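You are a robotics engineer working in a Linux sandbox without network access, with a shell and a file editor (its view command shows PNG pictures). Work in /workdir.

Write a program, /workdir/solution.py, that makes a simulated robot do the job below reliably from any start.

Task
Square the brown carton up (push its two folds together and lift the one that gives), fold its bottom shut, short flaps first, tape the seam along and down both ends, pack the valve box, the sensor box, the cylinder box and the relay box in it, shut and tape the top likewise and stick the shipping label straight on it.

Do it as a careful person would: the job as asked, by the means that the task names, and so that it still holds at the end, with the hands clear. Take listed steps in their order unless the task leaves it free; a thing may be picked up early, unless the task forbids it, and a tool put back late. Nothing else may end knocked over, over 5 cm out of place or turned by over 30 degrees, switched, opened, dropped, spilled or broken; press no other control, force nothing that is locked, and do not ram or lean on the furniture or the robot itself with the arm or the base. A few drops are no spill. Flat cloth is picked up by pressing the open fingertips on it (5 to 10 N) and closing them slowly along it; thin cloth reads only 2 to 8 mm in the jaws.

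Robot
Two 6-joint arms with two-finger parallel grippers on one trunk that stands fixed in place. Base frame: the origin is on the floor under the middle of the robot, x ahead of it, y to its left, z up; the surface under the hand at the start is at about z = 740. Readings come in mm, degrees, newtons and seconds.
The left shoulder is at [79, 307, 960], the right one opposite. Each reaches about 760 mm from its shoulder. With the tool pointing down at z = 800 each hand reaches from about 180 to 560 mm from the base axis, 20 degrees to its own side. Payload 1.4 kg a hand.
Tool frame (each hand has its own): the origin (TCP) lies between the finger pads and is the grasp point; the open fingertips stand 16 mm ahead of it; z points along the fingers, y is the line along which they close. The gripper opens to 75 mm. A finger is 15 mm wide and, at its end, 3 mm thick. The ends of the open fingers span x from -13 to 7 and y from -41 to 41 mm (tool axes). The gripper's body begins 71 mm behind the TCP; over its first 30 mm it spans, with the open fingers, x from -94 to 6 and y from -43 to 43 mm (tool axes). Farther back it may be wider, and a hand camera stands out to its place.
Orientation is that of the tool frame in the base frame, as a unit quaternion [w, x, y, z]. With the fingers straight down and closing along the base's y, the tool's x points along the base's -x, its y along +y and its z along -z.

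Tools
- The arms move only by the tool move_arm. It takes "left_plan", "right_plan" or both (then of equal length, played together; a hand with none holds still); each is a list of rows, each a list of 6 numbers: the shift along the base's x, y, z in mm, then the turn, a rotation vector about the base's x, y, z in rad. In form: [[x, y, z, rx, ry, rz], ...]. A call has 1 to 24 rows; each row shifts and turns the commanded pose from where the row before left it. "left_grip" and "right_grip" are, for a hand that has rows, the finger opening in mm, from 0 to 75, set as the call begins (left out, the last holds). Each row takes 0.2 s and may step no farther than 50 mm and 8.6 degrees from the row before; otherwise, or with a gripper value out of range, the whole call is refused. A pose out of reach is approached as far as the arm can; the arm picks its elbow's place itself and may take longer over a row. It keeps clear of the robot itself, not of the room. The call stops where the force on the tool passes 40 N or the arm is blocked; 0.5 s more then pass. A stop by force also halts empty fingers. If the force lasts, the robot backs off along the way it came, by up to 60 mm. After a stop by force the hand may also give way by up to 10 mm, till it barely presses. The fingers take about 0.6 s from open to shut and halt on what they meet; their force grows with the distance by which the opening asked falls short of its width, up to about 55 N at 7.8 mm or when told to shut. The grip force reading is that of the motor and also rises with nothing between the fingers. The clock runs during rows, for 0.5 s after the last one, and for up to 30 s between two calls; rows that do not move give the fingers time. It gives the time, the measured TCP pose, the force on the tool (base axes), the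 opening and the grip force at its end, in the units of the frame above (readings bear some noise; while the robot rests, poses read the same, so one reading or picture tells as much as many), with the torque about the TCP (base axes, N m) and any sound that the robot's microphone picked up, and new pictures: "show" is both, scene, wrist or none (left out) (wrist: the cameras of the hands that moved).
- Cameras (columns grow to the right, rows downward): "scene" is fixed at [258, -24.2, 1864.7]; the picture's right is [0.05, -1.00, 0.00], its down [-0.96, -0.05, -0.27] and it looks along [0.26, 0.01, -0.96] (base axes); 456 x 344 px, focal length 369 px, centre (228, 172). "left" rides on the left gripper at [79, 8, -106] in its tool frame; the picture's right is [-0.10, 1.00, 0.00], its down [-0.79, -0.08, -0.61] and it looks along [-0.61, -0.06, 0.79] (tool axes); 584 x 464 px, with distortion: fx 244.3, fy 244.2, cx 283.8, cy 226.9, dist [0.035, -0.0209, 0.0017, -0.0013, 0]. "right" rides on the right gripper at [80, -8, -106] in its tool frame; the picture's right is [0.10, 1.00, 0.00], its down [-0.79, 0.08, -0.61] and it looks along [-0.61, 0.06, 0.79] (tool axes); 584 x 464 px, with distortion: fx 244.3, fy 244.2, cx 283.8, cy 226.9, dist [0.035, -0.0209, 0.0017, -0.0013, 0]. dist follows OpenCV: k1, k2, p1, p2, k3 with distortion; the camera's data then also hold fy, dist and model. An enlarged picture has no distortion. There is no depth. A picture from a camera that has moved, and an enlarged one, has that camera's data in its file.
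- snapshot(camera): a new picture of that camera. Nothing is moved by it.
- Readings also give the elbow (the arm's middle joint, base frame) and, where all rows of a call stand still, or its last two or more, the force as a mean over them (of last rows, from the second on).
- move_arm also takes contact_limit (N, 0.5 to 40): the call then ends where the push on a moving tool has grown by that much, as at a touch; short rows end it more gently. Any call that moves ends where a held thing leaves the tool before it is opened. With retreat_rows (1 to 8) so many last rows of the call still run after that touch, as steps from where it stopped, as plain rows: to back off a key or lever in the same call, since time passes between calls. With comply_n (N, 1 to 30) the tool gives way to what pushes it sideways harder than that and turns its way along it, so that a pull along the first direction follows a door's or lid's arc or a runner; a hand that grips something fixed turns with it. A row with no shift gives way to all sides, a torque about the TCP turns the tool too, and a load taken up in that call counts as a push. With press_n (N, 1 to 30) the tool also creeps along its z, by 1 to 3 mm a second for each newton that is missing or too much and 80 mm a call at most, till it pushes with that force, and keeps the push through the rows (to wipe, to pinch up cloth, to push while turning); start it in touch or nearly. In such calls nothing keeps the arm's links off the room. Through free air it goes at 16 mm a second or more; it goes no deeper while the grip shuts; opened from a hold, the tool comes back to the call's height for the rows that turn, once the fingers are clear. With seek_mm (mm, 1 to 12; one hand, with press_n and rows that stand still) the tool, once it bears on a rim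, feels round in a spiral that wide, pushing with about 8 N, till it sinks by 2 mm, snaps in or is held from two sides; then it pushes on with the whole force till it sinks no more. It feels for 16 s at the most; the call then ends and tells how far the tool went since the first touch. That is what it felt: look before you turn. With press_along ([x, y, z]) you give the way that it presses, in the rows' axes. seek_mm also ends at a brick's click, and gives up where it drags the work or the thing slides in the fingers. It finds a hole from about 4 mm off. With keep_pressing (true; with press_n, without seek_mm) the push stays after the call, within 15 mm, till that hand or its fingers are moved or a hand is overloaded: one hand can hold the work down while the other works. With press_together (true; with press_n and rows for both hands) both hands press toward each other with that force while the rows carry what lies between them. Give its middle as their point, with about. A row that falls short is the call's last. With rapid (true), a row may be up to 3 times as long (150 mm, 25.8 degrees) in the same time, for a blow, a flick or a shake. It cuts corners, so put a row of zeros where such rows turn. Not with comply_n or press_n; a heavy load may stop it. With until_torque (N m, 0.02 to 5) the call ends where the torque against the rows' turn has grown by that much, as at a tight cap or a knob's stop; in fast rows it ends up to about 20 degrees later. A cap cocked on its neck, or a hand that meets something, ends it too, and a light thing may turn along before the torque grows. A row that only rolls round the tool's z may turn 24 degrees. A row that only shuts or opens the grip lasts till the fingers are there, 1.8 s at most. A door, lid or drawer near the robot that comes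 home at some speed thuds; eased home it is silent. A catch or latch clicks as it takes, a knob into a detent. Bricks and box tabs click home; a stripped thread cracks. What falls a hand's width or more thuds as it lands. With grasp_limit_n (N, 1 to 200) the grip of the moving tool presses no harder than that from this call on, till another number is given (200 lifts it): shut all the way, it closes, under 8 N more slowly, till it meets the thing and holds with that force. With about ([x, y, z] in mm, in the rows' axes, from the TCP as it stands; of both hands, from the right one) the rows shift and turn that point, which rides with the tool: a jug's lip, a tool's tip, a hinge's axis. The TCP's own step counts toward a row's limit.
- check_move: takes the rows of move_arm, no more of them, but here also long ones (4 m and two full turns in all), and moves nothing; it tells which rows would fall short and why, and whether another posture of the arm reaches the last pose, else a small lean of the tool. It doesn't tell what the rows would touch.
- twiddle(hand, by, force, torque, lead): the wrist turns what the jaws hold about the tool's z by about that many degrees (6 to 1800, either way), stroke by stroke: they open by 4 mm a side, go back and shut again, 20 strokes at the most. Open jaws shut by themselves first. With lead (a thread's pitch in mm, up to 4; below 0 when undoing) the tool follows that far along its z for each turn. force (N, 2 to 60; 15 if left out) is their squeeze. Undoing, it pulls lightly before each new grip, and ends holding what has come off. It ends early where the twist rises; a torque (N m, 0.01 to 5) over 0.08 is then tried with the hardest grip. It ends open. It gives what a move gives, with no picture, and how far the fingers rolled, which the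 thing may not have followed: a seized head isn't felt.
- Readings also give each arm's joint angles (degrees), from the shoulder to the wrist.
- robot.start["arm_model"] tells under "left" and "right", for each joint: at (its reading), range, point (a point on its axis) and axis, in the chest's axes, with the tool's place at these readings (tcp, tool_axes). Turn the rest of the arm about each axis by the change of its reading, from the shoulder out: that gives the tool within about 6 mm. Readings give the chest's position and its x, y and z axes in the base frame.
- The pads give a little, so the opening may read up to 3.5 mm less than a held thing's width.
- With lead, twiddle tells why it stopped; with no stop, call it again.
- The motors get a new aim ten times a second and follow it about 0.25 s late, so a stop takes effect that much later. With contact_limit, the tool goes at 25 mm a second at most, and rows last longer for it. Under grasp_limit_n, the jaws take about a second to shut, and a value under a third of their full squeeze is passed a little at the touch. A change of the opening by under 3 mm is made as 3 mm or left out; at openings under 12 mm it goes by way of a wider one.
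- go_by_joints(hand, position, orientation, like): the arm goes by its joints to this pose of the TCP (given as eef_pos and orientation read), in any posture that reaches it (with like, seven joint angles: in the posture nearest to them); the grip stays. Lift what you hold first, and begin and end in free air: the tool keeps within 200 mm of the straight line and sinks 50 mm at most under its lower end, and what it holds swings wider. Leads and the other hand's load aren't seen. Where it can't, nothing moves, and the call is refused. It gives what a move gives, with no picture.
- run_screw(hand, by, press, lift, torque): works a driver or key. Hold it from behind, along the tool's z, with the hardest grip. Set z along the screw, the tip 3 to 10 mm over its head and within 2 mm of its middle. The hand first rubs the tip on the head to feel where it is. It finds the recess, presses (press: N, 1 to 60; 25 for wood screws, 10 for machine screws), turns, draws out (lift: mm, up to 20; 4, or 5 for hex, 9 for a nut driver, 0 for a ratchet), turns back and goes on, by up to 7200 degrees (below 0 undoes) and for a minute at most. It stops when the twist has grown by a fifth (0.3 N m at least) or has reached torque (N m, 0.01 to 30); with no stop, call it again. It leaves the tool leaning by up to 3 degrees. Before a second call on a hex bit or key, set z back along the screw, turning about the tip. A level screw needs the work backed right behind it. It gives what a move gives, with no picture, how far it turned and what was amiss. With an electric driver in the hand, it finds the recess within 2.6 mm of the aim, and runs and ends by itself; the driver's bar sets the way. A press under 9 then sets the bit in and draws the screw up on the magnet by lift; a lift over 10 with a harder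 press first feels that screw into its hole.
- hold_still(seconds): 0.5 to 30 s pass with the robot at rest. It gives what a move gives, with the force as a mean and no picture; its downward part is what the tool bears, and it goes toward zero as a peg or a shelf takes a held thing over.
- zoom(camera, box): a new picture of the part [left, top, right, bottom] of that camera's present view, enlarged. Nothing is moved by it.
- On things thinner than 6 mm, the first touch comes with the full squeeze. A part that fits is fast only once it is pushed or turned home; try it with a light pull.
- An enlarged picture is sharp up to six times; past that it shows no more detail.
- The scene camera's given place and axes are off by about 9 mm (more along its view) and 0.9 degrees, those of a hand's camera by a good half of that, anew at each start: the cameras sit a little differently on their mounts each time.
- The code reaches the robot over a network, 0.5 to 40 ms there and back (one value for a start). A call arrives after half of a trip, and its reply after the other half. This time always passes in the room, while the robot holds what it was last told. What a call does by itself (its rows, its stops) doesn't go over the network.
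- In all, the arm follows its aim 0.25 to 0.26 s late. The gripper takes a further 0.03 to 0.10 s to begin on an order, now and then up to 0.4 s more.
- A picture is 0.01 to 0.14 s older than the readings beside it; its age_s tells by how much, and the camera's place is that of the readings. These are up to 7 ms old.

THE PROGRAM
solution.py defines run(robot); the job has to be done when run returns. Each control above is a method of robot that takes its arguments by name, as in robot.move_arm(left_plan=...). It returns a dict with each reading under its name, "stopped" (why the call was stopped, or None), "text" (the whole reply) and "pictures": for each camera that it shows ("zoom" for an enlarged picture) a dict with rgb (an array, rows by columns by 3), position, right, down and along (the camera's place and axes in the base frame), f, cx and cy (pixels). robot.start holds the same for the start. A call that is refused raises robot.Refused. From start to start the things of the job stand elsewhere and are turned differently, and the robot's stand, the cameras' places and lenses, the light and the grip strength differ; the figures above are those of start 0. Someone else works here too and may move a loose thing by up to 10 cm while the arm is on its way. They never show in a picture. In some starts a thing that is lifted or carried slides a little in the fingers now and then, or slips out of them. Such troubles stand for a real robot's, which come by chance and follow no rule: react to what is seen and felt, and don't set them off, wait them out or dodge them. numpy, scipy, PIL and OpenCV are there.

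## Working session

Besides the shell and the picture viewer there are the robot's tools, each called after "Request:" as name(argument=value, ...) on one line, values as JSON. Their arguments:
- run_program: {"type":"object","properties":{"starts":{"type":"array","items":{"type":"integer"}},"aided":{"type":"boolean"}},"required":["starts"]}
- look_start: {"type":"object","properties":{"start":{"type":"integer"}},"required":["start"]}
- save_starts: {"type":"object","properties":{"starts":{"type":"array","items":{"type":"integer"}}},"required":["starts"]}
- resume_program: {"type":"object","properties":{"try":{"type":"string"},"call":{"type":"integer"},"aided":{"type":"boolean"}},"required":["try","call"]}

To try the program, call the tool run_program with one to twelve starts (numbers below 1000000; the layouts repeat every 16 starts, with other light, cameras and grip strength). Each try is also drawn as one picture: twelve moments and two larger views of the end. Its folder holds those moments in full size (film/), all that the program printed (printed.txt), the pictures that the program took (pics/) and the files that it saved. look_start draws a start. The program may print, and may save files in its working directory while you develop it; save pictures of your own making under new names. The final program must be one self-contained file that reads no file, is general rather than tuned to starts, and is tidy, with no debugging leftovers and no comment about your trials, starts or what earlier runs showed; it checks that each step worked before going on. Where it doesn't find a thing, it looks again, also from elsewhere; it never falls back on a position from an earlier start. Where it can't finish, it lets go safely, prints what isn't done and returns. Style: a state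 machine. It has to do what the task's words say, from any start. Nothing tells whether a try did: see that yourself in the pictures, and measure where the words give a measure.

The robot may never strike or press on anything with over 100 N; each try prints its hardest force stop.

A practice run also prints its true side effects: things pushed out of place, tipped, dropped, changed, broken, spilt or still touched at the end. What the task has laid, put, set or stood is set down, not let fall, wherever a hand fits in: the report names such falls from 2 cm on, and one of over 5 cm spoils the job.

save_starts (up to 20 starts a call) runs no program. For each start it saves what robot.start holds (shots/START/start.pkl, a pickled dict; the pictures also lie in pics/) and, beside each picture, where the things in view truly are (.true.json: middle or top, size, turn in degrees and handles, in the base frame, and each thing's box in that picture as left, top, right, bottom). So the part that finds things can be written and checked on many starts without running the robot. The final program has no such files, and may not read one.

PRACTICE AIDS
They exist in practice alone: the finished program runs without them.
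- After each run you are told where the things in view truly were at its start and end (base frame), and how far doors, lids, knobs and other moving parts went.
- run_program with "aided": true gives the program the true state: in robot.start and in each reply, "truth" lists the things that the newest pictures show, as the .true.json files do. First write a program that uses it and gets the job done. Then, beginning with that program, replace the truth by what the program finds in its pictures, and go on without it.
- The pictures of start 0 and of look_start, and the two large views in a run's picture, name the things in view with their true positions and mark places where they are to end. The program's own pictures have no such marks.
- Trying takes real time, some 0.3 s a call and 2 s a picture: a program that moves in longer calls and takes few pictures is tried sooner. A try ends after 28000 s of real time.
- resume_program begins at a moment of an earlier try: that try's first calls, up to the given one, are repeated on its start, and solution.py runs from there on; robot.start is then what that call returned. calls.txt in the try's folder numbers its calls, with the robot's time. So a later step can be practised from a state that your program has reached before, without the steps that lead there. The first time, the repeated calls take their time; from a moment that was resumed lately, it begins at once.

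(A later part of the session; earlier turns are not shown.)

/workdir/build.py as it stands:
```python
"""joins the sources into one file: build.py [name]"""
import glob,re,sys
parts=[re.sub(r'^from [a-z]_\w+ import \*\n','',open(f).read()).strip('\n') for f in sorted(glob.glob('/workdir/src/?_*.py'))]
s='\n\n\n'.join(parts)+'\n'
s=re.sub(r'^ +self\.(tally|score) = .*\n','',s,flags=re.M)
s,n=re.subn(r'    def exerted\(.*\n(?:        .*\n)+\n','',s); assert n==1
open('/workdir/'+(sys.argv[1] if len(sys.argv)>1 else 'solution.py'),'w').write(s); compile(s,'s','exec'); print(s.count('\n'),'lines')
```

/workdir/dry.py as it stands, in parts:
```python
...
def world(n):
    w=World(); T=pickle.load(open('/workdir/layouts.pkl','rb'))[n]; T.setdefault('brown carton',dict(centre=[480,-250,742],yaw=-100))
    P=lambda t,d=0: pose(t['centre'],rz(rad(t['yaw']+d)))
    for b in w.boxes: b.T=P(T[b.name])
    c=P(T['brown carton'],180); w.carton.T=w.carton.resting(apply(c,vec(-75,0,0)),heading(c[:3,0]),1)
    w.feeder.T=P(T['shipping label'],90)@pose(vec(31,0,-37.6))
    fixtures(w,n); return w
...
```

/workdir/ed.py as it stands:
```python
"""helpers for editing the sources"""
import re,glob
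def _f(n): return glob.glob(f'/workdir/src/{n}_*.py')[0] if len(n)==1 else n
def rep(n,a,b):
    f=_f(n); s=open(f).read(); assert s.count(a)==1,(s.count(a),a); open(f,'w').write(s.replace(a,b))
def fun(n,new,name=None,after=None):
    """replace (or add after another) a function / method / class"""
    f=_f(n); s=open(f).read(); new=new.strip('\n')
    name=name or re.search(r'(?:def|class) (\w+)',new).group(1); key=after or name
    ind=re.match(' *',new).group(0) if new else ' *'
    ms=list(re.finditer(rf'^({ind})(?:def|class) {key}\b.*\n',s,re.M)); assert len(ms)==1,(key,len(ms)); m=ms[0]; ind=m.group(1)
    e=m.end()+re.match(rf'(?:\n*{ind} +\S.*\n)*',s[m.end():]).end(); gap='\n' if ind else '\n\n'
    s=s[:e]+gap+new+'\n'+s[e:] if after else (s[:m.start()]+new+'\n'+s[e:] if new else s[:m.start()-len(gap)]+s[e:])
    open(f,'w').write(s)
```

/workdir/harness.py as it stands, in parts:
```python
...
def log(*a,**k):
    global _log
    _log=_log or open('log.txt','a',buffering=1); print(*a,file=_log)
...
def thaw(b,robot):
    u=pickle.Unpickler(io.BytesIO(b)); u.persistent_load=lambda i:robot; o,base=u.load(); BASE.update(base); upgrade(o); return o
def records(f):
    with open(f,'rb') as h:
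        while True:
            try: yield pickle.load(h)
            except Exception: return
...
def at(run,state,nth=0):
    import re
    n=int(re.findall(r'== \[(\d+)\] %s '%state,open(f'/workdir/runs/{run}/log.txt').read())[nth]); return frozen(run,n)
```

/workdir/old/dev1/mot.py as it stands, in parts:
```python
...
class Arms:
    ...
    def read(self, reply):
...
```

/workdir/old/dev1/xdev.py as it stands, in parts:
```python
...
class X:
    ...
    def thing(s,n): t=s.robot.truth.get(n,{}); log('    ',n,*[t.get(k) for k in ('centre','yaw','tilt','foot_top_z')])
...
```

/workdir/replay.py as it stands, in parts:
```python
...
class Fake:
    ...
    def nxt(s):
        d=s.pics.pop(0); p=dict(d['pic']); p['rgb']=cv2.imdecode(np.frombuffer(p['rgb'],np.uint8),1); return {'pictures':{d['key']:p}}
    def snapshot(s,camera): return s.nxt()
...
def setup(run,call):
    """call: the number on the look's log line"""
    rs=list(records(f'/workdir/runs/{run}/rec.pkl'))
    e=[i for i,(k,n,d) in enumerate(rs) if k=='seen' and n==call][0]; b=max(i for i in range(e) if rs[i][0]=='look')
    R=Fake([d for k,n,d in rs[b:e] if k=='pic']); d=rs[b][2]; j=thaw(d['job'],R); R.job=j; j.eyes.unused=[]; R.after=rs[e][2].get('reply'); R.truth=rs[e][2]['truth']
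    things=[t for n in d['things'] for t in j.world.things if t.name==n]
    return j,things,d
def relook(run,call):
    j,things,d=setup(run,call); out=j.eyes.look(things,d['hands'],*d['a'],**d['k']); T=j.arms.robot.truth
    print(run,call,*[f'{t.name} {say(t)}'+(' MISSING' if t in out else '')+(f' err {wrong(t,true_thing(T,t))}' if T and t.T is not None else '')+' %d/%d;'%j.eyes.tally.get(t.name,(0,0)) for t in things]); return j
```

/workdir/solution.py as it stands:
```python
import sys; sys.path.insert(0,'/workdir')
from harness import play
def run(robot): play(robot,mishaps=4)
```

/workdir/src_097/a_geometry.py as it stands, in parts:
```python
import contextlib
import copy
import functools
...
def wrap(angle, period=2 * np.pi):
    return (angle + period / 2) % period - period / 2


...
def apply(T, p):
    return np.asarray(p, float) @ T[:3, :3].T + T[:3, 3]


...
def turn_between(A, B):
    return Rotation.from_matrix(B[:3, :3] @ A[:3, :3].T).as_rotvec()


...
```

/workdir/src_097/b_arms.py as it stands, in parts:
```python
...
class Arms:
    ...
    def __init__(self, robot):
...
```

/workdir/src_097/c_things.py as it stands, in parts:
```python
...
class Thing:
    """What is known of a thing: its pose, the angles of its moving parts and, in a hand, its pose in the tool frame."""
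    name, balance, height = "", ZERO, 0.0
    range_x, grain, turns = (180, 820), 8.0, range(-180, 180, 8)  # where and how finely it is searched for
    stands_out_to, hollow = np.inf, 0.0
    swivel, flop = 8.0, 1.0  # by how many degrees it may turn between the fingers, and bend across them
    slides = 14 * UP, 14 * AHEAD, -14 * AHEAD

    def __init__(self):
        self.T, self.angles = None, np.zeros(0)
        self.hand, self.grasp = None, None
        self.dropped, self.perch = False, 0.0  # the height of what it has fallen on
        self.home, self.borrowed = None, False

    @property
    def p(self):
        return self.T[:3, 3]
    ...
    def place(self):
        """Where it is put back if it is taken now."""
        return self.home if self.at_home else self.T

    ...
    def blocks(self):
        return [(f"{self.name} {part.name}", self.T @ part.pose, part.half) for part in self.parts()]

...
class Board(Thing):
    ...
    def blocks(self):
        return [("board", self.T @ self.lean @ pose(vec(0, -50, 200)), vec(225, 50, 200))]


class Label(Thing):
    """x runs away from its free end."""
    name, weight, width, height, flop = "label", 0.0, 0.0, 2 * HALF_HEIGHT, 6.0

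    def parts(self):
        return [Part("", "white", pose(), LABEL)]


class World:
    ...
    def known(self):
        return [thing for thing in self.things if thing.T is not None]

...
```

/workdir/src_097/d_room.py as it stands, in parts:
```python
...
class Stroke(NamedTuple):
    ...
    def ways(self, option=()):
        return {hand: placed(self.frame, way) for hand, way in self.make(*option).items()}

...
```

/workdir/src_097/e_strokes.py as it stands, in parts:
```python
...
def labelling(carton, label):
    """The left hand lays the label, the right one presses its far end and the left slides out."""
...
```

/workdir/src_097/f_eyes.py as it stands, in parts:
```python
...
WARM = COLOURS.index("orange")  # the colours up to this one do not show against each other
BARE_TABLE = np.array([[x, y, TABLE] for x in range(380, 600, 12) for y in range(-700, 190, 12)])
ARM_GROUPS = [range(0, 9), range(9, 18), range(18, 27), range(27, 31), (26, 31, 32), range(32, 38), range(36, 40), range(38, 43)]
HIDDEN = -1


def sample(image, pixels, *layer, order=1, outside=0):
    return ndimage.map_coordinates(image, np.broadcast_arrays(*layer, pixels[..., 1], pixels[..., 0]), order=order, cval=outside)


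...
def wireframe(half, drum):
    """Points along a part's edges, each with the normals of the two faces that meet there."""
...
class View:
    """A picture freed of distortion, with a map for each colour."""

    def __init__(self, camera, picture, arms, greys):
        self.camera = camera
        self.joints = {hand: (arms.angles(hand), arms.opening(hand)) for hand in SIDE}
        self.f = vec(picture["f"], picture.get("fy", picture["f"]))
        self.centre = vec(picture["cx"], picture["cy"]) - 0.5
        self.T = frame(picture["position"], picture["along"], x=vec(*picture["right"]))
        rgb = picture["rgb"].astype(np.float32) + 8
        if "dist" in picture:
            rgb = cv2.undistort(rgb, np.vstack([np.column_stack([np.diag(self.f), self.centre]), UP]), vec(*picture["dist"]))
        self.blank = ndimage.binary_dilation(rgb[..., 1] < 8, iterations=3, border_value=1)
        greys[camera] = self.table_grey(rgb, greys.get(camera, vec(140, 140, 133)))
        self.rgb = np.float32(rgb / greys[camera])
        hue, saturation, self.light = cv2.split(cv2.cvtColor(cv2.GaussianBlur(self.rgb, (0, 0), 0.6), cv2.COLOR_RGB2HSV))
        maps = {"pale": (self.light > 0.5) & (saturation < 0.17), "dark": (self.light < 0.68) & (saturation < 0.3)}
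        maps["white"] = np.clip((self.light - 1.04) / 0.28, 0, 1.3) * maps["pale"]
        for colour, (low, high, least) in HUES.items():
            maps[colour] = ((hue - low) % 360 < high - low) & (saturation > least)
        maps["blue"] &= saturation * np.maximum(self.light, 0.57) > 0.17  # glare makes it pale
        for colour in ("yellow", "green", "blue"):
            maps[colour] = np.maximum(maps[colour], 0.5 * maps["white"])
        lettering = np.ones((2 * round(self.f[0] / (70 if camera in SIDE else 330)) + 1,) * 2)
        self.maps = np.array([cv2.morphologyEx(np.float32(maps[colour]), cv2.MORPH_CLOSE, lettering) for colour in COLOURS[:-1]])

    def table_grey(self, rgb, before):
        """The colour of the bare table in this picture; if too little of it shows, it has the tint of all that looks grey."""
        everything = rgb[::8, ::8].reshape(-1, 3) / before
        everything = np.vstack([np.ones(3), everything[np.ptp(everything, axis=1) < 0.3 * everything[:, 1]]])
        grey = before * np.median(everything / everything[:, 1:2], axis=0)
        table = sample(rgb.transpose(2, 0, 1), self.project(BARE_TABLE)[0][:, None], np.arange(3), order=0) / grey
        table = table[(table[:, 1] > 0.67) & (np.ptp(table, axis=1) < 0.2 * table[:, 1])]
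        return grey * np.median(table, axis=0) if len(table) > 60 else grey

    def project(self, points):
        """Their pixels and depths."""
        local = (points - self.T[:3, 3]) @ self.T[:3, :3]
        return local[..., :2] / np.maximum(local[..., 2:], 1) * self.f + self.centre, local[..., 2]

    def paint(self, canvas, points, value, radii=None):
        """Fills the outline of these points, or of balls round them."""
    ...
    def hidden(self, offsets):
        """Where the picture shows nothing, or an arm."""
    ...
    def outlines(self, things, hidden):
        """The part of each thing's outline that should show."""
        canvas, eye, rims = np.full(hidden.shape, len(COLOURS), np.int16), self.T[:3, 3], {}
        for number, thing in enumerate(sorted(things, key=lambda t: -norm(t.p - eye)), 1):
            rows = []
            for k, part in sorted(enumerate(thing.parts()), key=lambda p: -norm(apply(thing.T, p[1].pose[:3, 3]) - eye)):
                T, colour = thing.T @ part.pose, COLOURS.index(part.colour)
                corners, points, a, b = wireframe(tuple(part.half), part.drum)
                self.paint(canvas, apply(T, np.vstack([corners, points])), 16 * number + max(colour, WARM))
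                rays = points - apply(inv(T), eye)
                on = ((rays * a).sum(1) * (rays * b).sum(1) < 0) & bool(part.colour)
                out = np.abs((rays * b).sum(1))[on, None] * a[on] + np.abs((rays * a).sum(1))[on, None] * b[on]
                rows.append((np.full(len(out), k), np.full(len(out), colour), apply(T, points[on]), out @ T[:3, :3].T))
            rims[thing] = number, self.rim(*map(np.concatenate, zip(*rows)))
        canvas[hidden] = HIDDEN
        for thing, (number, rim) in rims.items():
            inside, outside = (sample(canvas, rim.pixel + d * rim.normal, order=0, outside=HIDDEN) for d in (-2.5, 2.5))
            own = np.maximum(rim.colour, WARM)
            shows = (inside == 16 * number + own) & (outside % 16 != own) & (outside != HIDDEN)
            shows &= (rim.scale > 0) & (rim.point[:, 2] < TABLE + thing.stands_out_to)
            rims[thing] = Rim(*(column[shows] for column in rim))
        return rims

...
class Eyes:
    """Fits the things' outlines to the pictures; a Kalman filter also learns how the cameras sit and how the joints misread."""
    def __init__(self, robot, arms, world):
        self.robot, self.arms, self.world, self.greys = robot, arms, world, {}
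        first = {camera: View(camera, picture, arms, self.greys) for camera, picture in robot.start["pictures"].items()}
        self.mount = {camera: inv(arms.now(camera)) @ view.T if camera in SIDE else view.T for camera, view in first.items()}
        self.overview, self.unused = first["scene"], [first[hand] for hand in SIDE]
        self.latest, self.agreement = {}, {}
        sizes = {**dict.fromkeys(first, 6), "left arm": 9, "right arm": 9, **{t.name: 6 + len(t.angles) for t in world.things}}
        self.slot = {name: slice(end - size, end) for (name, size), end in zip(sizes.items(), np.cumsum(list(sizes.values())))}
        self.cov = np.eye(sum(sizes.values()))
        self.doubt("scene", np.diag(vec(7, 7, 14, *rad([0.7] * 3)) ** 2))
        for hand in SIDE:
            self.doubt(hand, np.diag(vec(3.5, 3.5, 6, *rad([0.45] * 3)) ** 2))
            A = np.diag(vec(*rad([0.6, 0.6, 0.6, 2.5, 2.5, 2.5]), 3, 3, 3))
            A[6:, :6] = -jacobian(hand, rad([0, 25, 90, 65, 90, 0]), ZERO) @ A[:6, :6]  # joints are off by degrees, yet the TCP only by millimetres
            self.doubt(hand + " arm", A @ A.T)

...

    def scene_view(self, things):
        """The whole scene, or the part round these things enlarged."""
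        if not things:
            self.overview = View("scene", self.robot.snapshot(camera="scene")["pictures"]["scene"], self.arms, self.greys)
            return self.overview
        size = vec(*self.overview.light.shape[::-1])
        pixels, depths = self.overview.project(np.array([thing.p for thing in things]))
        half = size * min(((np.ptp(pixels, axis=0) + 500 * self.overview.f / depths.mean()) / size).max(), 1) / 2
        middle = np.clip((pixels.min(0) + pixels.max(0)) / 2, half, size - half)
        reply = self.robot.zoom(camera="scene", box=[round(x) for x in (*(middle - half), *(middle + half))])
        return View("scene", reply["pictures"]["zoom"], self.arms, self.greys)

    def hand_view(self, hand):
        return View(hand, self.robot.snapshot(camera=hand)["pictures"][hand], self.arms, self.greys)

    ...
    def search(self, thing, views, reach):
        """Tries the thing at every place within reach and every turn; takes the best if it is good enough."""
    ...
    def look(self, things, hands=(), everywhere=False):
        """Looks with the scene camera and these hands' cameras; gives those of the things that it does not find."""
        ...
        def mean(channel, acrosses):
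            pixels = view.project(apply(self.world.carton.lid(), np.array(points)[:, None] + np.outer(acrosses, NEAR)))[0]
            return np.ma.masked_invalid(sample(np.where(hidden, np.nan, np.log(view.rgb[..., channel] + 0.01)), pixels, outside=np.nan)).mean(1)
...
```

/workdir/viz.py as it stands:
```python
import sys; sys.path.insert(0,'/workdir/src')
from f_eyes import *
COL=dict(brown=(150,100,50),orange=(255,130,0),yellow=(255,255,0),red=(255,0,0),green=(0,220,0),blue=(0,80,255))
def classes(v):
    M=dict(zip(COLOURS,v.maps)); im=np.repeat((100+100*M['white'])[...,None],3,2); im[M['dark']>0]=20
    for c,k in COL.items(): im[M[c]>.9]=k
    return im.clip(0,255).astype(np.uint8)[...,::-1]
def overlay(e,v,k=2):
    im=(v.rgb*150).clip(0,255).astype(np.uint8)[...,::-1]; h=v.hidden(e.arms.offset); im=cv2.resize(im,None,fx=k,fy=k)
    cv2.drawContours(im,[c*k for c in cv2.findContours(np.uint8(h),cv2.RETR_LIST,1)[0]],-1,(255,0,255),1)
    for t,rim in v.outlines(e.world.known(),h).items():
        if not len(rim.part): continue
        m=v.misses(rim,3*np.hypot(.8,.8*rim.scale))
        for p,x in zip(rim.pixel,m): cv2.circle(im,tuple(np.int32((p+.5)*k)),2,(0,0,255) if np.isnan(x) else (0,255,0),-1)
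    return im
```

View /workdir/v/a.png

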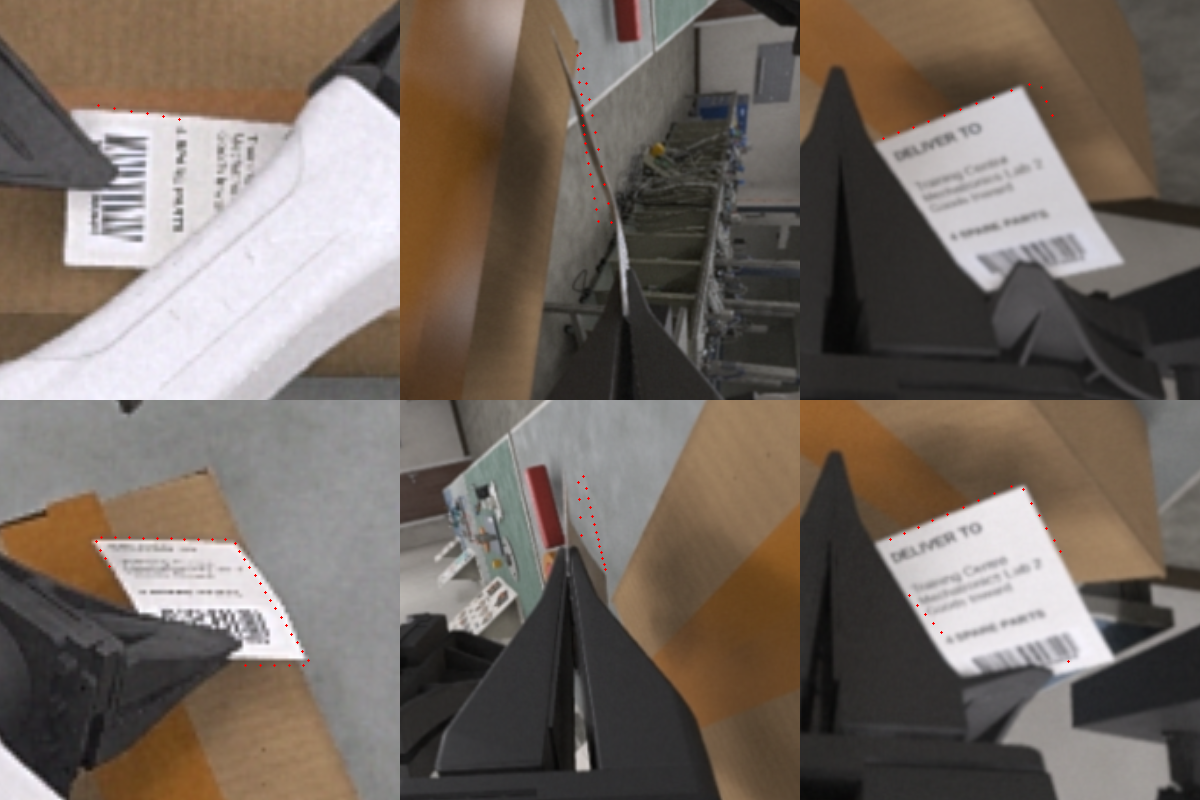

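```bash
cd /workdir && cat > labels.py <<'EOF'
"""predicted final skew of the label under variants of the last look"""
from replay import *
import re,multiprocessing as mp
def laid(j):
    return labelling(j.carton,j.label).ways((25,-60,135))['left'][3].pose
def f(run):
    t=open(f'runs/{run}/log.txt').read(); n=int(re.findall(r'\[(\d+)\] look lr.*label',t)[-1]); m=int(re.findall(r'\[(\d+)\] look .*label',t)[-1])
    j=relook(run,m); final=deg(wrap(j.label.yaw-j.carton.yaw,np.pi)); off=apply(inv(j.carton.lid()),j.label.p)
    was=[d for k,c,d in records(f'runs/{run}/rec.pkl') if k=='state' and d['state']=='check_label'][0]; w=thaw(was['job'],None)
    base=laid(relook(run,n)); out=[final]
    def delta(j): return final+deg(turn_between(base,laid(j))[2])
    ol=View.outlines
    def no_left(s,things,hidden): return ol(s,[t for t in things if not(t.name=='label' and s.camera=='left')],hidden)
    View.outlines=no_left
    j=relook(run,n); out.append(delta(j)); tl=j.eyes.tally['label']
    lo=Eyes.loosen; Eyes.loosen=lambda s,t: None if t.name=='label' else lo(s,t)
    out.append(delta(relook(run,n))); Eyes.loosen=lo; View.outlines=ol
    j,things,d=setup(run,n); ch=at(run,'stick_label').chosen; g=j.label.grasp; j.eyes.look(things,d['hands']); j.label.grasp=g; j.eyes.place([]); out.append(delta(j))
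    g=at(run,'stick_label').label.grasp; j.label.grasp=g; j.eyes.place([]); out.append(delta(j))
    return run,ch,off[:2].round(),tl,out
import io,contextlib
def q(r):
    with contextlib.redirect_stdout(io.StringIO()): return f(r)
if __name__=='__main__':
    runs=sorted(os.path.basename(d) for a in sys.argv[1:] for d in glob.glob(f'runs/{a}_*'))
    with mp.get_context('fork').Pool(2) as p: r=p.map(q,runs,1)
    for x in r: print(*x[:-1],np.round(x[-1],1))
    E=np.array([x[-1] for x in r]); print(E.mean(0).round(2),E.std(0).round(2),np.abs(E).max(0).round(1))
EOF
timeout 560 ./py labels.py 095 097
```

```text
095_start34 [15, -30, 1] [-3. 39.] (np.int64(75), 75) [-0.3 -0.3 -0.4 -0.7 -0.4]
095_start35 [15, 0, 1] [ 1. 42.] (np.int64(72), 72) [ 0.6  0.  -0.  -0.4 -0.4]
095_start36 [15, -15, -1] [-0. 41.] (np.int64(47), 49) [-2.1 -2.1 -2.2 -2.9 -0.9]
095_start37 [15, 0, 1] [ 1. 43.] (np.int64(58), 58) [-0.4 -0.5 -0.2 -0.  -0.1]
095_start38 [25, -45, -1] [-1. 42.] (np.int64(52), 56) [-2.  -2.  -2.8 -4.8 -1.1]
095_start39 [15, -45, 1] [ 2. 38.] (np.int64(41), 41) [ 1.1  1.2  0.9 -2.7 -2.1]
095_start40 [15, -30, 1] [ 2. 40.] (np.int64(59), 59) [ 2.8  0.3  0.3 -0.3 -3.8]
095_start41 [15, -15, 1] [ 1. 40.] (np.int64(55), 55) [ 0.9  0.5  0.8  0.8 -0. ]
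095_start42 [15, 0, 1] [-0. 40.] (np.int64(74), 74) [ 0.1 -0.1 -0.1  0.   0.1]
095_start43 [15, -30, -1] [-1. 40.] (np.int64(50), 50) [ 0.8  0.8  0.7  1.  -0.6]
095_start44 [15, -45, -1] [ 3. 36.] (np.int64(27), 27) [ 1.9  1.2  0.6 -0.3  0.8]
095_start45 [15, -15, 1] [ 4. 42.] (np.int64(49), 49) [ 2.5  0.   0.3  0.3 -0.5]
097_start46 [15, -30, 1] [-2. 41.] (np.int64(51), 53) [-2.  -1.9 -1.9 -1.9  1.1]
097_start47 [15, -15, 1] [-2. 45.] (np.int64(58), 58) [-0.2 -0.2 -0.1  0.2 -0.2]
097_start48 [15, -45, 1] [ 3. 37.] (np.int64(43), 43) [ 1.2  1.3  0.8  0.5 -1.8]
097_start49 [15, -30, 1] [-1. 42.] (np.int64(53), 53) [-1.8 -1.  -0.7 -0.7 -0.2]
097_start50 [15, -30, 1] [-4. 41.] (np.int64(35), 35) [-0.5 -0.2 -0.1 -0.5 -0.8]
097_start51 [15, 0, 1] [-1. 41.] (np.int64(71), 71) [1.  0.9 0.6 0.3 0.2]
097_start52 [15, -15, -1] [ 1. 37.] (np.int64(25), 25) [ 1.3  1.3  0.5  0.6 -0.3]
097_start53 [15, 0, 1] [-1. 39.] (np.int64(57), 57) [0.2 0.2 0.  0.2 0.6]
097_start54 [20, -55, -1] [-3. 45.] (np.int64(51), 54) [-2.3 -2.3 -3.5 -5.   1. ]
097_start55 [15, -45, 1] [ 4. 36.] (np.int64(20), 20) [ 5.2  0.6 -0.3 -0.9 -1.9]
097_start56 [15, -15, 1] [ 0. 38.] (np.int64(70), 70) [-0.1 -0.  -0.1 -0.2  0.1]
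097_start57 [15, -15, 1] [-3. 42.] (np.int64(55), 55) [-2.  -1.8 -1.6 -1.  -1.3]
[ 0.3 -0.2 -0.4 -0.8 -0.5] [1.8 1.1 1.2 1.6 1.1] [5.2 2.3 3.5 5.  3.8]
```

```bash
cd /workdir && cat > e1.py <<'EOF'
from ed import *
rep('c','''    slides = 14 * UP, 14 * AHEAD, -14 * AHEAD
''','''    slides = 14 * UP, 14 * AHEAD, -14 * AHEAD
    sheet = False  # the camera of the hand that holds a sheet sees only its edge
''')
rep('c','''    name, weight, width, height, flop = "label", 0.0, 0.0, 2 * HALF_HEIGHT, 6.0
''','''    name, weight, width, height, flop, sheet = "label", 0.0, 0.0, 2 * HALF_HEIGHT, 6.0, True
''')
rep('f','''            shows &= (rim.scale > 0) & (rim.point[:, 2] < TABLE + thing.stands_out_to)
''','''            shows &= (rim.scale > 0) & (rim.point[:, 2] < TABLE + thing.stands_out_to) & (not thing.sheet or thing.hand != self.camera)
''')
rep('a','''import contextlib
''','''"""Squares a flat carton up, shuts and tapes its bottom, packs four boxes in it, shuts and tapes its top and labels it.

Arms drives the soft arms, World holds what is known of the things, Mover keeps the arms clear of them and Eyes finds them
in the pictures. Job, at the end of the file, is the state machine:

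survey -> slide -> square -> stand -> [fold_short_flaps -> crease -> fold_long_flaps -> fetch_gun -> tape -> check_tape]
-> turn_over -> pack -> [the same for the top] -> return_gun -> peel_label -> stick_label -> check_label

A state whose check fails raises Trouble; the hands are then freed, the things are found afresh and the state is tried again.
"""
import contextlib
''')
EOF
./py e1.py; head -5 tapes.py; timeout 250 ./py tapes.py 097 | cut -c1-200; W=180 ./ctx 097_start51 5 1 1;  W=220 ./ctx 097_start53 3 0 1
```

```text
import re,glob,sys
for f in sorted(g for a in sys.argv[1:] for g in glob.glob(f'runs/{a}*/log.txt')):
    for sec in open(f).read().split('== ['):
        if '] tape ' in sec.split('\n')[0]:
            out=[]
097_start46 148 92,13>89,-6,11 107,13>104,-5,11 133,-5>135,-5,-7 126,-66>126,-6,-67 SNAP 171,-50>181,-6,-55 196,45>204,-5,40
      look 202 scene 21,20,20,18,18,18,17,16,15,14,13,6,3,5,6,5,7,5,7,7,8,11 left 16,15,16,14,14,11 right 15,16,17,3,2,5
097_start46 449 SNAP 92,12>88,-1,12 109,12>103,-3,14 133,-5>136,-5,-9 SNAP 126,-66>126,0,-68 171,-50>180,-4,-54 SNAP 196,45>205,-4,42
      look 503 scene 21,19,20,20,19,18,17,16,14,14,14,4,4,4,3,3,5,5,5,7,9,11 left 15,15,17,12,10,12 right 18,18,19,2,6,5
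097_start47 158 91,13>87,-1,13 106,13>99,-3,12 133,-5>133,-4,-8 126,-66>126,-5,-64 SNAP 171,-50>173,-2,-57 196,45>199,-5,40
      look 213 scene 20,20,19,19,18,18,18,18,18,17,18,4,4,3,6,5,7,6,5,7,6,7 left 14,13,16,14,9,9 right 16,16,17,4,1,4
097_start47 461 SNAP 92,12>86,-4,13 107,12>99,-3,13 133,-5>134,-3,-8 SNAP 126,-66>125,-2,-66 171,-50>175,-1,-55 SNAP 196,45>199,-4,41
      look 516 scene 20,19,18,19,19,19,18,18,17,18,18,6,4,4,3,4,4,5,5,6,6,5 left 16,16,16,13,12,10 right 15,16,18,1,2,2
097_start48 180 93,13>82,1,12 109,13>99,1,12 133,-5>133,-3,-10 126,-66>126,-2,-68 171,-50>178,-6,-57 SNAP 196,45>204,-6,39
      look 235 scene 19,18,16,16,14,11,8,6,4,2,0,5,5,6,9,8,12,13,15,19,19,26 left 15,16,17,8,22,14 right 15,16,17,3,5,7
097_start48 485 SNAP 93,12>82,2,12 111,12>100,0,12 133,-5>131,-1,-11 SNAP 126,-66>126,0,-70 171,-50>174,1,-60 SNAP 196,45>200,0,35
      look 540 scene 19,18,16,15,13,11,9,6,4,3,1,6,6,6,6,7,10,12,14,16,20,22 left 15,16,16,7,10,9 right 17,16,17,0,4,4
097_start49 158 92,13>84,-1,12 111,13>105,-5,11 133,-5>136,-3,-9 126,-66>125,-2,-64 171,-50>183,-9,-58 SNAP 196,45>209,-16,37
      look 213 scene 19,18,18,18,16,16,17,16,17,16,16,8,4,5,6,6,7,7,5,7,8,10 left 18,16,17,5,8,11 right 15,15,16,4,5,11
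097_start49 453 SNAP 92,13>82,-1,13 107,13>98,-1,13 133,-5>130,-2,-4 SNAP 126,-66>126,-5,-64 171,-50>169,3,-55 SNAP 196,45>197,-2,43
      look 508 scene 18,19,18,16,16,15,17,16,16,16,15,7,6,5,7,6,6,6,7,7,7,10 left 17,16,17,8,11,13 right 16,16,18,-1,5,7
097_start50 149 92,12>84,2,13 108,12>96,2,13 133,-5>136,-2,-8 126,-66>125,1,-67 171,-50>176,-1,-58 SNAP 196,45>203,-4,39
      look 205 scene 19,17,17,16,12,10,7,4,2,-1,-1,5,3,6,8,9,14,15,17,22,25,29 left 16,17,16,35,11,12 right 14,15,16,2,-1,1
097_start50 458 SNAP 90,13>83,3,13 107,13>98,1,13 133,-5>134,3,-12 SNAP 126,-66>124,5,-69 SNAP 171,-50>176,4,-59 196,45>202,-3,38
      look 512 scene 20,18,16,16,13,13,9,7,4,2,-1,7,5,4,7,8,8,11,16,19,21,27 left 16,16,18,10,12,12 right 16,16,18,-1,3,6
097_start51 139 94,13>78,-8,11 110,13>92,-7,11 133,-5>131,-12,-15 126,-66>126,-13,-73 171,-50>172,-7,-62 SNAP 196,45>194,-10,35
      look 194 scene 20,21,20,19,20,20,20,20,20,20,20,6,3,4,6,4,6,5,4,5,5,6 left 13,15,16,17,10,14 right 16,14,15,4,4,7
097_start51 446 SNAP 91,13>85,-1,12 106,13>100,-2,12 133,-5>135,-2,-9 SNAP 126,-66>126,0,-65 SNAP 171,-50>176,-1,-55 196,45>199,-2,42
      look 501 scene 20,21,20,20,20,20,20,20,20,20,21,5,4,4,3,3,3,4,3,4,4,5 left 15,15,16,10,9,9 right 16,16,19,5,4,4
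097_start52 177 93,13>82,1,12 109,13>99,-1,13 133,-5>133,-6,-5 126,-66>126,-3,-65 171,-50>172,-2,-55 SNAP 196,45>197,-5,39
      look 231 scene 19,19,17,17,16,14,13,11,10,7,5,5,3,4,6,6,10,8,11,13,13,17 left 16,16,16,0,16,15 right 15,14,14,5,3,6
097_start52 463 SNAP 94,13>82,1,13 110,13>100,0,13 133,-5>134,-2,-10 SNAP 126,-66>126,2,-68 SNAP 171,-50>176,-1,-56 196,45>199,-4,41
      look 518 scene 19,17,18,17,15,14,12,10,8,8,5,6,4,4,5,6,6,8,10,12,14,16 left 15,16,17,5,4,9 right 16,17,19,2,3,4
097_start53 197 92,13>84,2,12 109,13>99,0,13 133,-5>136,-3,-9 126,-66>126,-3,-66 171,-50>179,-6,-55 SNAP 196,45>205,-9,39
      look 253 scene 19,19,20,18,19,19,19,19,17,17,17,5,4,4,5,3,7,5,6,7,4,10 left 14,16,17,6,12,13 right 17,15,16,4,10,12
097_start53 498 SNAP 92,12>87,-2,12 107,12>103,-4,12 133,-5>138,-2,-9 SNAP 126,-66>125,0,-67 SNAP 171,-50>176,-2,-53 196,45>203,-4,41
      look 553 scene 19,19,19,19,18,18,18,17,17,17,17,6,5,4,2,4,3,4,5,4,6,9 left 16,16,18,9,9,10 right 17,18,18,4,8,7
097_start54 176 92,12>84,-3,12 108,12>98,-2,13 133,-5>132,-4,-11 126,-66>125,-3,-70 SNAP 171,-50>174,-2,-58 196,45>200,-3,41
      look 231 scene 20,20,21,20,20,19,19,19,19,17,19,5,3,4,4,6,7,4,6,6,6,7 left 11,15,16,3,17,9 right 16,17,18,4,-1,2
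097_start54 462 SNAP 91,13>85,-2,12 105,13>100,-3,12 133,-5>132,-4,-9 SNAP 126,-66>125,-3,-65 SNAP 171,-50>174,-5,-51 196,45>200,-6,44
      look 516 scene 21,21,20,22,19,19,20,19,19,17,19,2,2,5,2,4,5,4,2,4,6,6 left 16,16,17,11,10,9 right 16,17,18,1,3,4
097_start55 160 93,13>82,0,13 108,13>97,1,13 133,-5>133,-2,-8 126,-66>125,-3,-66 SNAP 171,-50>171,-1,-56 196,45>198,-2,39
      look 215 scene 19,19,17,16,15,13,12,12,10,8,6,5,5,3,9,6,9,9,10,14,14,22 left 14,15,17,25,18,13 right 15,15,16,2,-1,2
097_start55 475 SNAP 93,13>81,1,12 110,13>98,1,12 133,-5>130,0,-7 SNAP 126,-66>124,-1,-65 SNAP 171,-50>171,1,-55 196,45>198,-2,40
      look 529 scene 19,18,17,16,16,14,12,12,10,8,5,9,5,5,5,6,5,7,10,11,13,18 left 16,16,17,13,15,14 right 17,17,17,1,5,6
097_start56 171 96,13>87,-2,12 112,13>100,-1,13 133,-5>134,-5,-9 126,-66>126,-2,-67 SNAP 171,-50>176,-3,-58 196,45>202,-4,40
      look 226 scene 14,13,12,12,11,11,12,13,13,14,14,8,8,7,10,8,11,10,9,9,9,10 left 13,15,17,5,18,13 right 15,16,17,7,1,4
097_start56 470 SNAP 95,12>83,3,12 110,12>96,-1,14 133,-5>137,-3,-11 SNAP 126,-66>126,3,-72 171,-50>173,-1,-57 SNAP 196,45>199,2,35
      look 525 scene 14,13,13,13,12,12,12,13,13,13,14,8,7,8,7,8,8,8,8,7,8,8 left 16,15,17,11,9,9 right 18,17,18,0,3,7
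097_start57 174 92,13>85,-1,12 108,13>98,-1,14 133,-5>137,-4,-8 126,-66>126,-1,-65 SNAP 171,-50>176,-3,-55 196,45>204,-6,41
      look 229 scene 21,21,21,20,20,20,20,20,19,19,19,7,3,3,5,3,7,5,5,4,3,7 left 16,16,17,9,8,10 right 17,17,19,3,5,8
097_start57 462 SNAP 95,12>86,2,12 111,12>101,0,12 133,-5>134,0,-8 SNAP 126,-66>126,1,-68 SNAP 171,-50>172,0,-55 196,45>198,0,39
      look 517 scene 21,20,20,21,21,21,19,20,20,19,19,5,4,3,2,3,3,4,2,4,5,9 left 16,16,17,12,10,8 right 17,17,19,3,7,5
 search sensor box 0.12 None
 reconsider sensor box 0.42 same [40 18 14]
 refuted sensor box 20/51
 search sensor box 0.12 None
 [246] look l cpu0.8 sensor box (567,314,754) y60 MISSING err [-5 3.2 0] [0 0 -0.1] 0/0;
!! pack: the sensor box is not where it was
 [247] back_off t381 L lag[-3 2 -1] F[0 0 0] g68.0 R lag[2 -3 0] F[1 0 1] g74.8 
 [147] hold_flaps_shut t210 L lag[6 -6 4] F[4 -4 -17] g29.4 | (436,-158,866) y133 roll180 sq87 lb99 rb96 fb90 bb90
 [150] tape t222 R lag[1 0 2] F[1 0 0] g21.9 roller goal[-151 0 -58] true[-150 -44 -56] 
 [154] look lr cpu0.7 carton (436,-161,866) y133 roll-180 sq88 lb99 rb93 fb91 bb91 bt2 err [0.3 -2.6 0.2] [-0.1 0.1 -0.2] 359/363; tape gun (598,-302,996) y77 err [-0.3 -4.9 -0.7] [-0.5 0.1 -0.1] 156/190;
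!! tape: the tape gun has slid in the fingers
```

```bash
cd /workdir && cat > t.py <<'EOF'
from replay import *
from viz import *
j=relook('097_start51',246); b=j.world.boxes[1]; row=[]
for v in j.eyes.latest.values():
    p,d=v.project(b.p); r=int(85*v.f[0]/d); S=300/(2*r); M=np.array([[S,0,150-S*p[0]],[0,S,150-S*p[1]]])
    row+=[cv2.warpAffine(np.ascontiguousarray(i),M,(300,300)) for i in (np.uint8(np.clip(v.rgb*140,0,255))[...,::-1],classes(v))]
    q=np.int32(v.project(apply(b.T,np.array([[x,y,14] for x in(-30,0,30) for y in(-14,14)])))[0]); print(v.camera,cv2.cvtColor(v.rgb[q[:,1],q[:,0]][None],cv2.COLOR_RGB2HSV)[0].round(2).tolist())
cv2.imwrite('v/a.png',np.hstack(row))
EOF
./py t.py | sed 's/\([0-9]\.[0-9][0-9]\)[0-9]*/\1/g'; ./lg 097_start51 247 275 | grep "look\|==" | cut -c1-250
```

```text
097_start51 246 sensor box (567,314,754) y60 MISSING err [-5.   3.2  0. ] [ 0.   0.  -0.1] 0/0;
scene [[44.97, 0.80, 1.24], [44.40, 0.69, 1.33], [42.93, 0.67, 1.28], [357.51, 0.01, 0.62], [317.69, 0.03, 1.69], [327.29, 0.03, 1.33]]
left [[46.36, 0.87, 2.52], [44.95, 0.80, 2.71], [43.93, 0.73, 2.60], [44.06, 0.74, 2.84], [287.80, 0.03, 2.76], [44.72, 0.75, 2.89]]
 [254] look lr cpu0.8 carton (428,-231,792) y108 roll0 sq87 lb97 rb93 fb90 bb89 err [-5.7 2.2 0.2] [-0.1 -0.1 0.1] 415/436;
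 [258] look cpu0.2 tape gun (424,-491,769) y23 err [-3 1 0] [0 0 0.5] 135/146; sensor box (567,314,754) y60 err [-5.4 3 0] [0 0 -0.1] 44/44; cylinder box (291,168,756) y172 err [-6.3 0.4 0] [0 0 0.5] 46/46; relay box (473,252,757) y61 err [-5.9 2.5 0
 [259] look cpu0.2 carton (428,-231,792) y108 roll0 sq87 lb97 rb93 fb90 bb89 ft-2 bt2 err [-5.8 2.1 0.2] [-0.1 -0.2 0.2] 269/279;
== [259] pack t390 wall570 pics69
 [263] look l cpu0.6 sensor box (567,314,754) y60 err [-4.5 3.2 -0.2] [0 0 0] 30/51;
== [271] pack t408 wall591 pics71
 [275] look r cpu0.3 sensor box (361,14,754) y0 err [-5.8 -0.1 0] [-0.1 0 0.5] 67/67;
```

View /workdir/v/a.png

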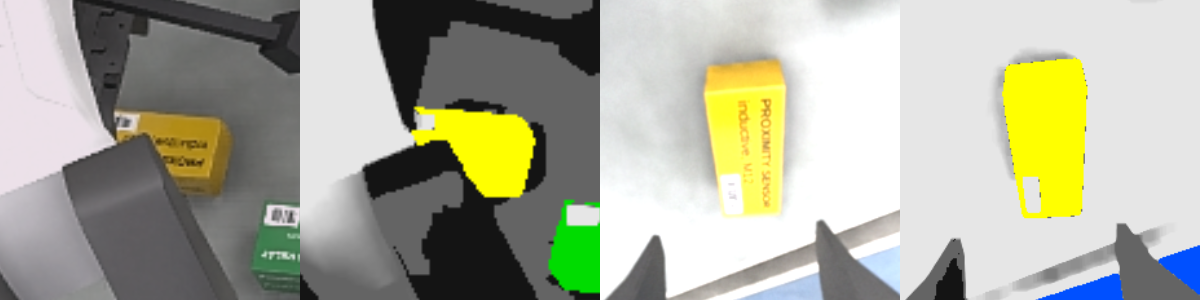

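```bash
cd /workdir && cat > greys.py <<'EOF'
from replay import *
import multiprocessing as mp
def f(run):
    G=[thaw(d['job'],None).eyes.greys for k,n,d in records(f'runs/{run}/rec.pkl') if k=='look']
    return run,{c:[round(g[c][1]) for g in G] for c in ('scene','left','right')}
runs=sorted(os.path.basename(d) for a in sys.argv[1:] for d in glob.glob(f'runs/{a}*'))
with mp.get_context('fork').Pool(2) as p:
    for run,G in p.map(f,runs):
        print(run,*[f'{c} {min(g)}/{np.median(g):.0f}/{max(g)}' for c,g in G.items()])
        if run=='097_start51': print([k for k,_ in itertools.groupby(G['left'])])
EOF
./py greys.py 097 095; cat regress.py | head -30
```

```text
095_start34 scene 130/144/154 left 143/173/209 right 123/164/204
095_start35 scene 121/142/156 left 93/132/181 right 122/161/180
095_start36 scene 118/157/188 left 116/147/195 right 113/156/178
095_start37 scene 108/121/138 left 111/131/149 right 121/154/183
095_start38 scene 133/142/154 left 119/143/170 right 131/157/170
095_start39 scene 120/139/192 left 102/145/166 right 114/157/197
095_start40 scene 125/139/147 left 115/142/162 right 119/146/158
095_start41 scene 114/130/143 left 110/135/148 right 113/146/176
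095_start42 scene 124/140/161 left 99/127/173 right 119/151/178
095_start43 scene 125/143/160 left 108/138/164 right 95/140/169
095_start44 scene 136/150/163 left 124/150/179 right 112/148/162
095_start45 scene 122/138/149 left 117/145/174 right 127/153/171
097_start46 scene 133/146/163 left 96/139/167 right 120/141/157
097_start47 scene 137/147/159 left 116/136/165 right 106/131/160
097_start48 scene 114/138/146 left 113/132/165 right 132/148/167
097_start49 scene 112/126/135 left 103/118/145 right 107/151/177
097_start50 scene 116/128/136 left 116/136/146 right 107/143/165
097_start51 scene 147/163/195 left 72/117/145 right 114/159/193
[145, 131, 125, 111, 129, 114, 101, 99, 72, 123, 109, 138, 112, 139, 117]
097_start52 scene 140/159/191 left 130/155/202 right 133/178/201
097_start53 scene 137/150/180 left 134/156/190 right 107/159/178
097_start54 scene 111/139/156 left 119/148/184 right 122/142/156
097_start55 scene 112/134/147 left 82/120/143 right 127/160/186
097_start56 scene 146/163/186 left 109/129/173 right 122/144/161
097_start57 scene 128/140/160 left 112/133/159 right 109/136/156
"""regress.py runs...: replays all looks, prints the poor ones"""
from replay import *
import re,multiprocessing as mp
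def one(run):
    out=[];n=0;tot=[]
    rs=list(records(f'/workdir/runs/{run}/rec.pkl')); import replay; replay.records=lambda f: rs
    for l in open(f'runs/{run}/log.txt'):
        m=re.match(r' +\[(\d+)\] look',l)
        if not m: continue
        j,things,d=setup(run,int(m[1])); miss=j.eyes.look(things,d['hands'],*d['a'],**d['k']); old=[tuple(map(int,x)) for x in re.findall(r'(\d+)/(\d+);',l)]
        for t,o in zip(things,old):
            a=j.eyes.tally.get(t.name,(0,0)); r=lambda a:a[0]/max(a[1],1); tot.append((r(o),r(a)))
            if abs(r(a)-r(o))>.08: out.append(f'{run} {m[1]} {t.name} {o}->{a}')
    return '\n'.join(out+[f'{run} {len(tot)} {np.mean(tot,0).round(3).tolist()}'])
with mp.get_context('fork').Pool(2) as p:
    for s in p.imap(one,sys.argv[1:]): print(s,flush=True)
```

```bash
cd /workdir && cat > greys.py <<'EOF'
"""estimates of the table's brightness against one from known bare points"""
from replay import *
import multiprocessing as mp,replay,re
WIDE=np.array([[x,y,TABLE] for x in range(380,600,12) for y in range(-700,330,12)])
def f(run):
    rs=list(records(f'/workdir/runs/{run}/rec.pkl')); replay.records=lambda f: rs; out=[]
    for n in re.findall(r'\[(\d+)\] look [lr]',open(f'runs/{run}/log.txt').read()):
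        j,things,d=setup(run,int(n)); R=j.arms.robot; R.nxt(); w=j.world
        for h in d['hands']:
            before=j.eyes.greys[h].copy(); v=j.eyes.hand_view(h); g=j.eyes.greys[h]; rgb=v.rgb*g; hid=v.hidden(j.arms.offset); C=np.uint8(hid)
            for name,T,half in w.blocks()[3:]: v.paint(C,apply(T,wireframe(tuple(half+8),False)[1]),1)
            P=np.array([[x,y,TABLE] for x in np.arange(w.near+20,650,8) for y in np.arange(-700,w.left-20,8)]); px,dp=v.project(P); ok=(sample(C,px,order=0,outside=1)==0)&(dp>50)
            if ok.sum()<100: continue
            ref=np.median(sample(rgb[...,1],px[ok],order=0)); e=[g[1]]
            for pts,lo in ((BARE_TABLE,max(88,.67*before[1])),(WIDE,max(88,.67*before[1])),(WIDE,88),(WIDE,95)):
                t=sample(rgb.transpose(2,0,1),v.project(pts)[0][:,None],np.arange(3),order=0); r=t/g; t=t[(t[:,1]>lo)&(np.ptp(r,axis=1)<.2*r[:,1])]
                e.append(np.median(t[:,1]) if len(t)>60 else before[1])
            out.append((run,n,h,ref,np.array(e)/ref))
    return out
runs=sorted(os.path.basename(d) for a in sys.argv[1:] for d in glob.glob(f'runs/{a}*'))
with mp.get_context('fork').Pool(2) as p: r=sum(p.map(f,runs,1),[])
E=np.array([x[-1] for x in r]); print(len(E),np.percentile([x[3] for x in r],(0,1,50,100))); print(np.percentile(E,(0,.3,2,50,98,99.7,100),axis=0).round(2))
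for x in sorted(r,key=lambda x:x[-1].min())[:8]: print(*x[:3],round(x[3]),x[-1].round(2))
EOF
timeout 560 ./py greys.py 097 095
```

```text
1385 [ 57.7  89.7 145.4 204.6]
[[0.5 0.5 0.6 0.6 0.5]
 [0.6 0.6 0.7 0.7 0.7]
 [0.8 0.8 0.8 0.8 0.8]
 [1.  1.  1.  1.  1. ]
 [1.3 1.3 1.3 1.2 1.3]
 [1.7 1.7 1.7 1.6 1.7]
 [2.1 2.1 2.1 2.1 2.2]]
097_start51 246 left 138 [0.5 0.5 0.8 0.8 0.5]
097_start51 218 left 133 [0.5 0.7 0.7 0.7 0.7]
095_start35 239 left 168 [0.6 0.6 0.6 0.6 0.6]
097_start51 254 left 129 [0.6 0.6 0.6 0.6 0.6]
097_start51 263 left 122 [0.6 0.6 0.6 0.6 0.6]
095_start35 211 left 154 [0.6 0.6 0.6 0.6 0.8]
095_start43 222 left 153 [0.7 0.7 0.7 0.7 0.8]
097_start53 189 left 166 [1.1 1.1 1.1 0.7 0.7]
```

```bash
cd /workdir && cat > e1.py <<'EOF'
from ed import *
rep('f','''BARE_TABLE = np.array([[x, y, TABLE] for x in range(380, 600, 12) for y in range(-700, 190, 12)])
''','')
rep('f','''    def __init__(self, camera, picture, arms, greys):''','''    def __init__(self, camera, picture, arms, world, greys):''')
rep('f','''self.table_grey(rgb, greys.get(camera, vec(140, 140, 133)))''','''self.table_grey(rgb, world, greys.get(camera, USUAL_GREY))''')
rep('f','''HIDDEN = -1
''','''HIDDEN = -1
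USUAL_GREY = vec(140, 140, 133)
''')
rep('f','''    def table_grey(self, rgb, before):''','''    def table_grey(self, rgb, world, before):''')
rep('f','''        table = sample(rgb.transpose(2, 0, 1), self.project(BARE_TABLE)[0][:, None], np.arange(3), order=0) / grey
''','''        covered = np.zeros(rgb.shape[:2], np.uint8)
        for _, T, half in (block for thing in world.known() for block in thing.blocks()):
            self.paint(covered, apply(T, wireframe(tuple(half + 6), False)[0]), 1)
        pixels = self.project(np.array([[x, y, TABLE] for x in range(380, 600, 12) for y in np.arange(-700, max(world.left - 20, 190), 12)]))[0]
        table = sample(rgb.transpose(2, 0, 1) * (1 - covered), pixels[:, None], np.arange(3), order=0) / grey
''')
rep('f','''View(camera, picture, arms, self.greys) for''','''self.view(camera, picture) for''')
rep('f','''    def scene_view(self, things):''','''    def view(self, camera, picture):
        return View(camera, picture, self.arms, self.world, self.greys)

    def scene_view(self, things):''')
rep('f','''View("scene", self.robot.snapshot(camera="scene")["pictures"]["scene"], self.arms, self.greys)''','''self.view("scene", self.robot.snapshot(camera="scene")["pictures"]["scene"])''')
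rep('f','''View("scene", reply["pictures"]["zoom"], self.arms, self.greys)''','''self.view("scene", reply["pictures"]["zoom"])''')
rep('f','''View(hand, self.robot.snapshot(camera=hand)["pictures"][hand], self.arms, self.greys)''','''self.view(hand, self.robot.snapshot(camera=hand)["pictures"][hand])''')
s=open('regress.py').read()
s=s.replace("out=[];n=0;tot=[]","out=[];n=0;tot=[];G=None").replace("miss=j.eyes.look(things,d['hands'],*d['a'],**d['k']);","j.eyes.greys=G=G or j.eyes.greys; miss=j.eyes.look(things,d['hands'],*d['a'],**d['k']);").replace("if abs(r(a)-r(o))>.08:","if abs(r(a)-r(o))>.1 and t.name!='label':").replace("{o}->{a}","{o}->{tuple(map(int,a))}")
open('regress.py','w').write(s)
EOF
./py e1.py; (./py regress.py $(cd runs; ls -d 097_* 095_*) > regress.out 2>&1 &) ; sleep 560; cat regress.out | cut -c5-100 | paste -sd'|'
```

```text
start34 289 cylinder box (22, 26)->(26, 27)|start34 328 cylinder box (21, 24)->(17, 17)|start34 85 [0.961, 0.967]|start35 239 sensor box (38, 59)->(59, 59)|start35 311 relay box (24, 25)->(23, 27)|start35 72 [0.959, 0.966]|start36 192 cylinder box (31, 37)->(38, 38)|start36 441 cylinder box (35, 39)->(43, 43)|start36 109 [0.916, 0.919]|start37 365 cylinder box (13, 16)->(13, 13)|start37 97 [0.957, 0.96]|start38 82 [0.969, 0.973]|start39 2 feeder (116, 151)->(115, 131)|start39 2 sensor box (65, 101)->(44, 44)|start39 2 cylinder box (111, 126)->(46, 46)|start39 85 [0.918, 0.929]|start40 85 [0.967, 0.968]|start41 75 [0.962, 0.968]|start42 387 cylinder box (13, 16)->(18, 18)|start42 94 [0.963, 0.97]|start43 294 cylinder box (10, 21)->(19, 24)|start43 74 [0.944, 0.95]|start44 77 [0.966, 0.967]|start45 2 feeder (159, 189)->(120, 127)|start45 74 [0.961, 0.969]|start46 229 valve box (38, 56)->(58, 58)|start46 75 [0.967, 0.971]|start47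 296 sensor box (24, 24)->(20, 23)|start47 76 [0.948, 0.952]|start48 79 [0.964, 0.969]|start49 75 [0.97, 0.97]|start50 518 feeder (146, 235)->(170, 234)|start50 76 [0.963, 0.97]|start51 246 sensor box (0, 0)->(50, 50)|start51 263 sensor box (30, 51)->(51, 51)|start51 475 carton (322, 396)->(317, 330)|start51 81 [0.933, 0.956]|start52 334 cylinder box (14, 14)->(14, 17)|start52 78 [0.969, 0.967]|start53 89 [0.932, 0.934]|start54 76 [0.959, 0.963]|start55 366 relay box (19, 19)->(16, 19)|start55 78 [0.953, 0.961]|start56 76 [0.967, 0.971]|start57 319 cylinder box (16, 16)->(16, 19)|start57 76 [0.973, 0.972]
```

```bash
cd /workdir && ./py build.py && cp -r src src_098 && cat > lint.py <<'EOF'
import ast,re,collections
s=open('solution.py').read(); t=ast.parse(s); words=collections.Counter(re.findall(r'\w+',s))
names={n.name for n in ast.walk(t) if isinstance(n,(ast.FunctionDef,ast.ClassDef))}|{n.id for n in ast.walk(t) if isinstance(n,ast.Name) and isinstance(n.ctx,ast.Store)}|{n.attr for n in ast.walk(t) if isinstance(n,ast.Attribute) and isinstance(n.ctx,ast.Store)}
print('used once:',[n for n in names if words[n]<2]); print('longest',max(map(len,s.split('\n'))))
for k,l in enumerate(s.split('\n'),1):
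    if re.search(r'open\(|truth|pickle|imwrite|print\(|\btrial|start \d|earlier|tally|self\.score|TODO',l): print(k,l.strip()[:140])
EOF
./py lint.py
```

```text
2484 lines
used once: []
longest 167
1959 print(f"{step[0]}: {trouble}")
1972 print("not done: " + ", ".join(missing) if missing else "all done")
```

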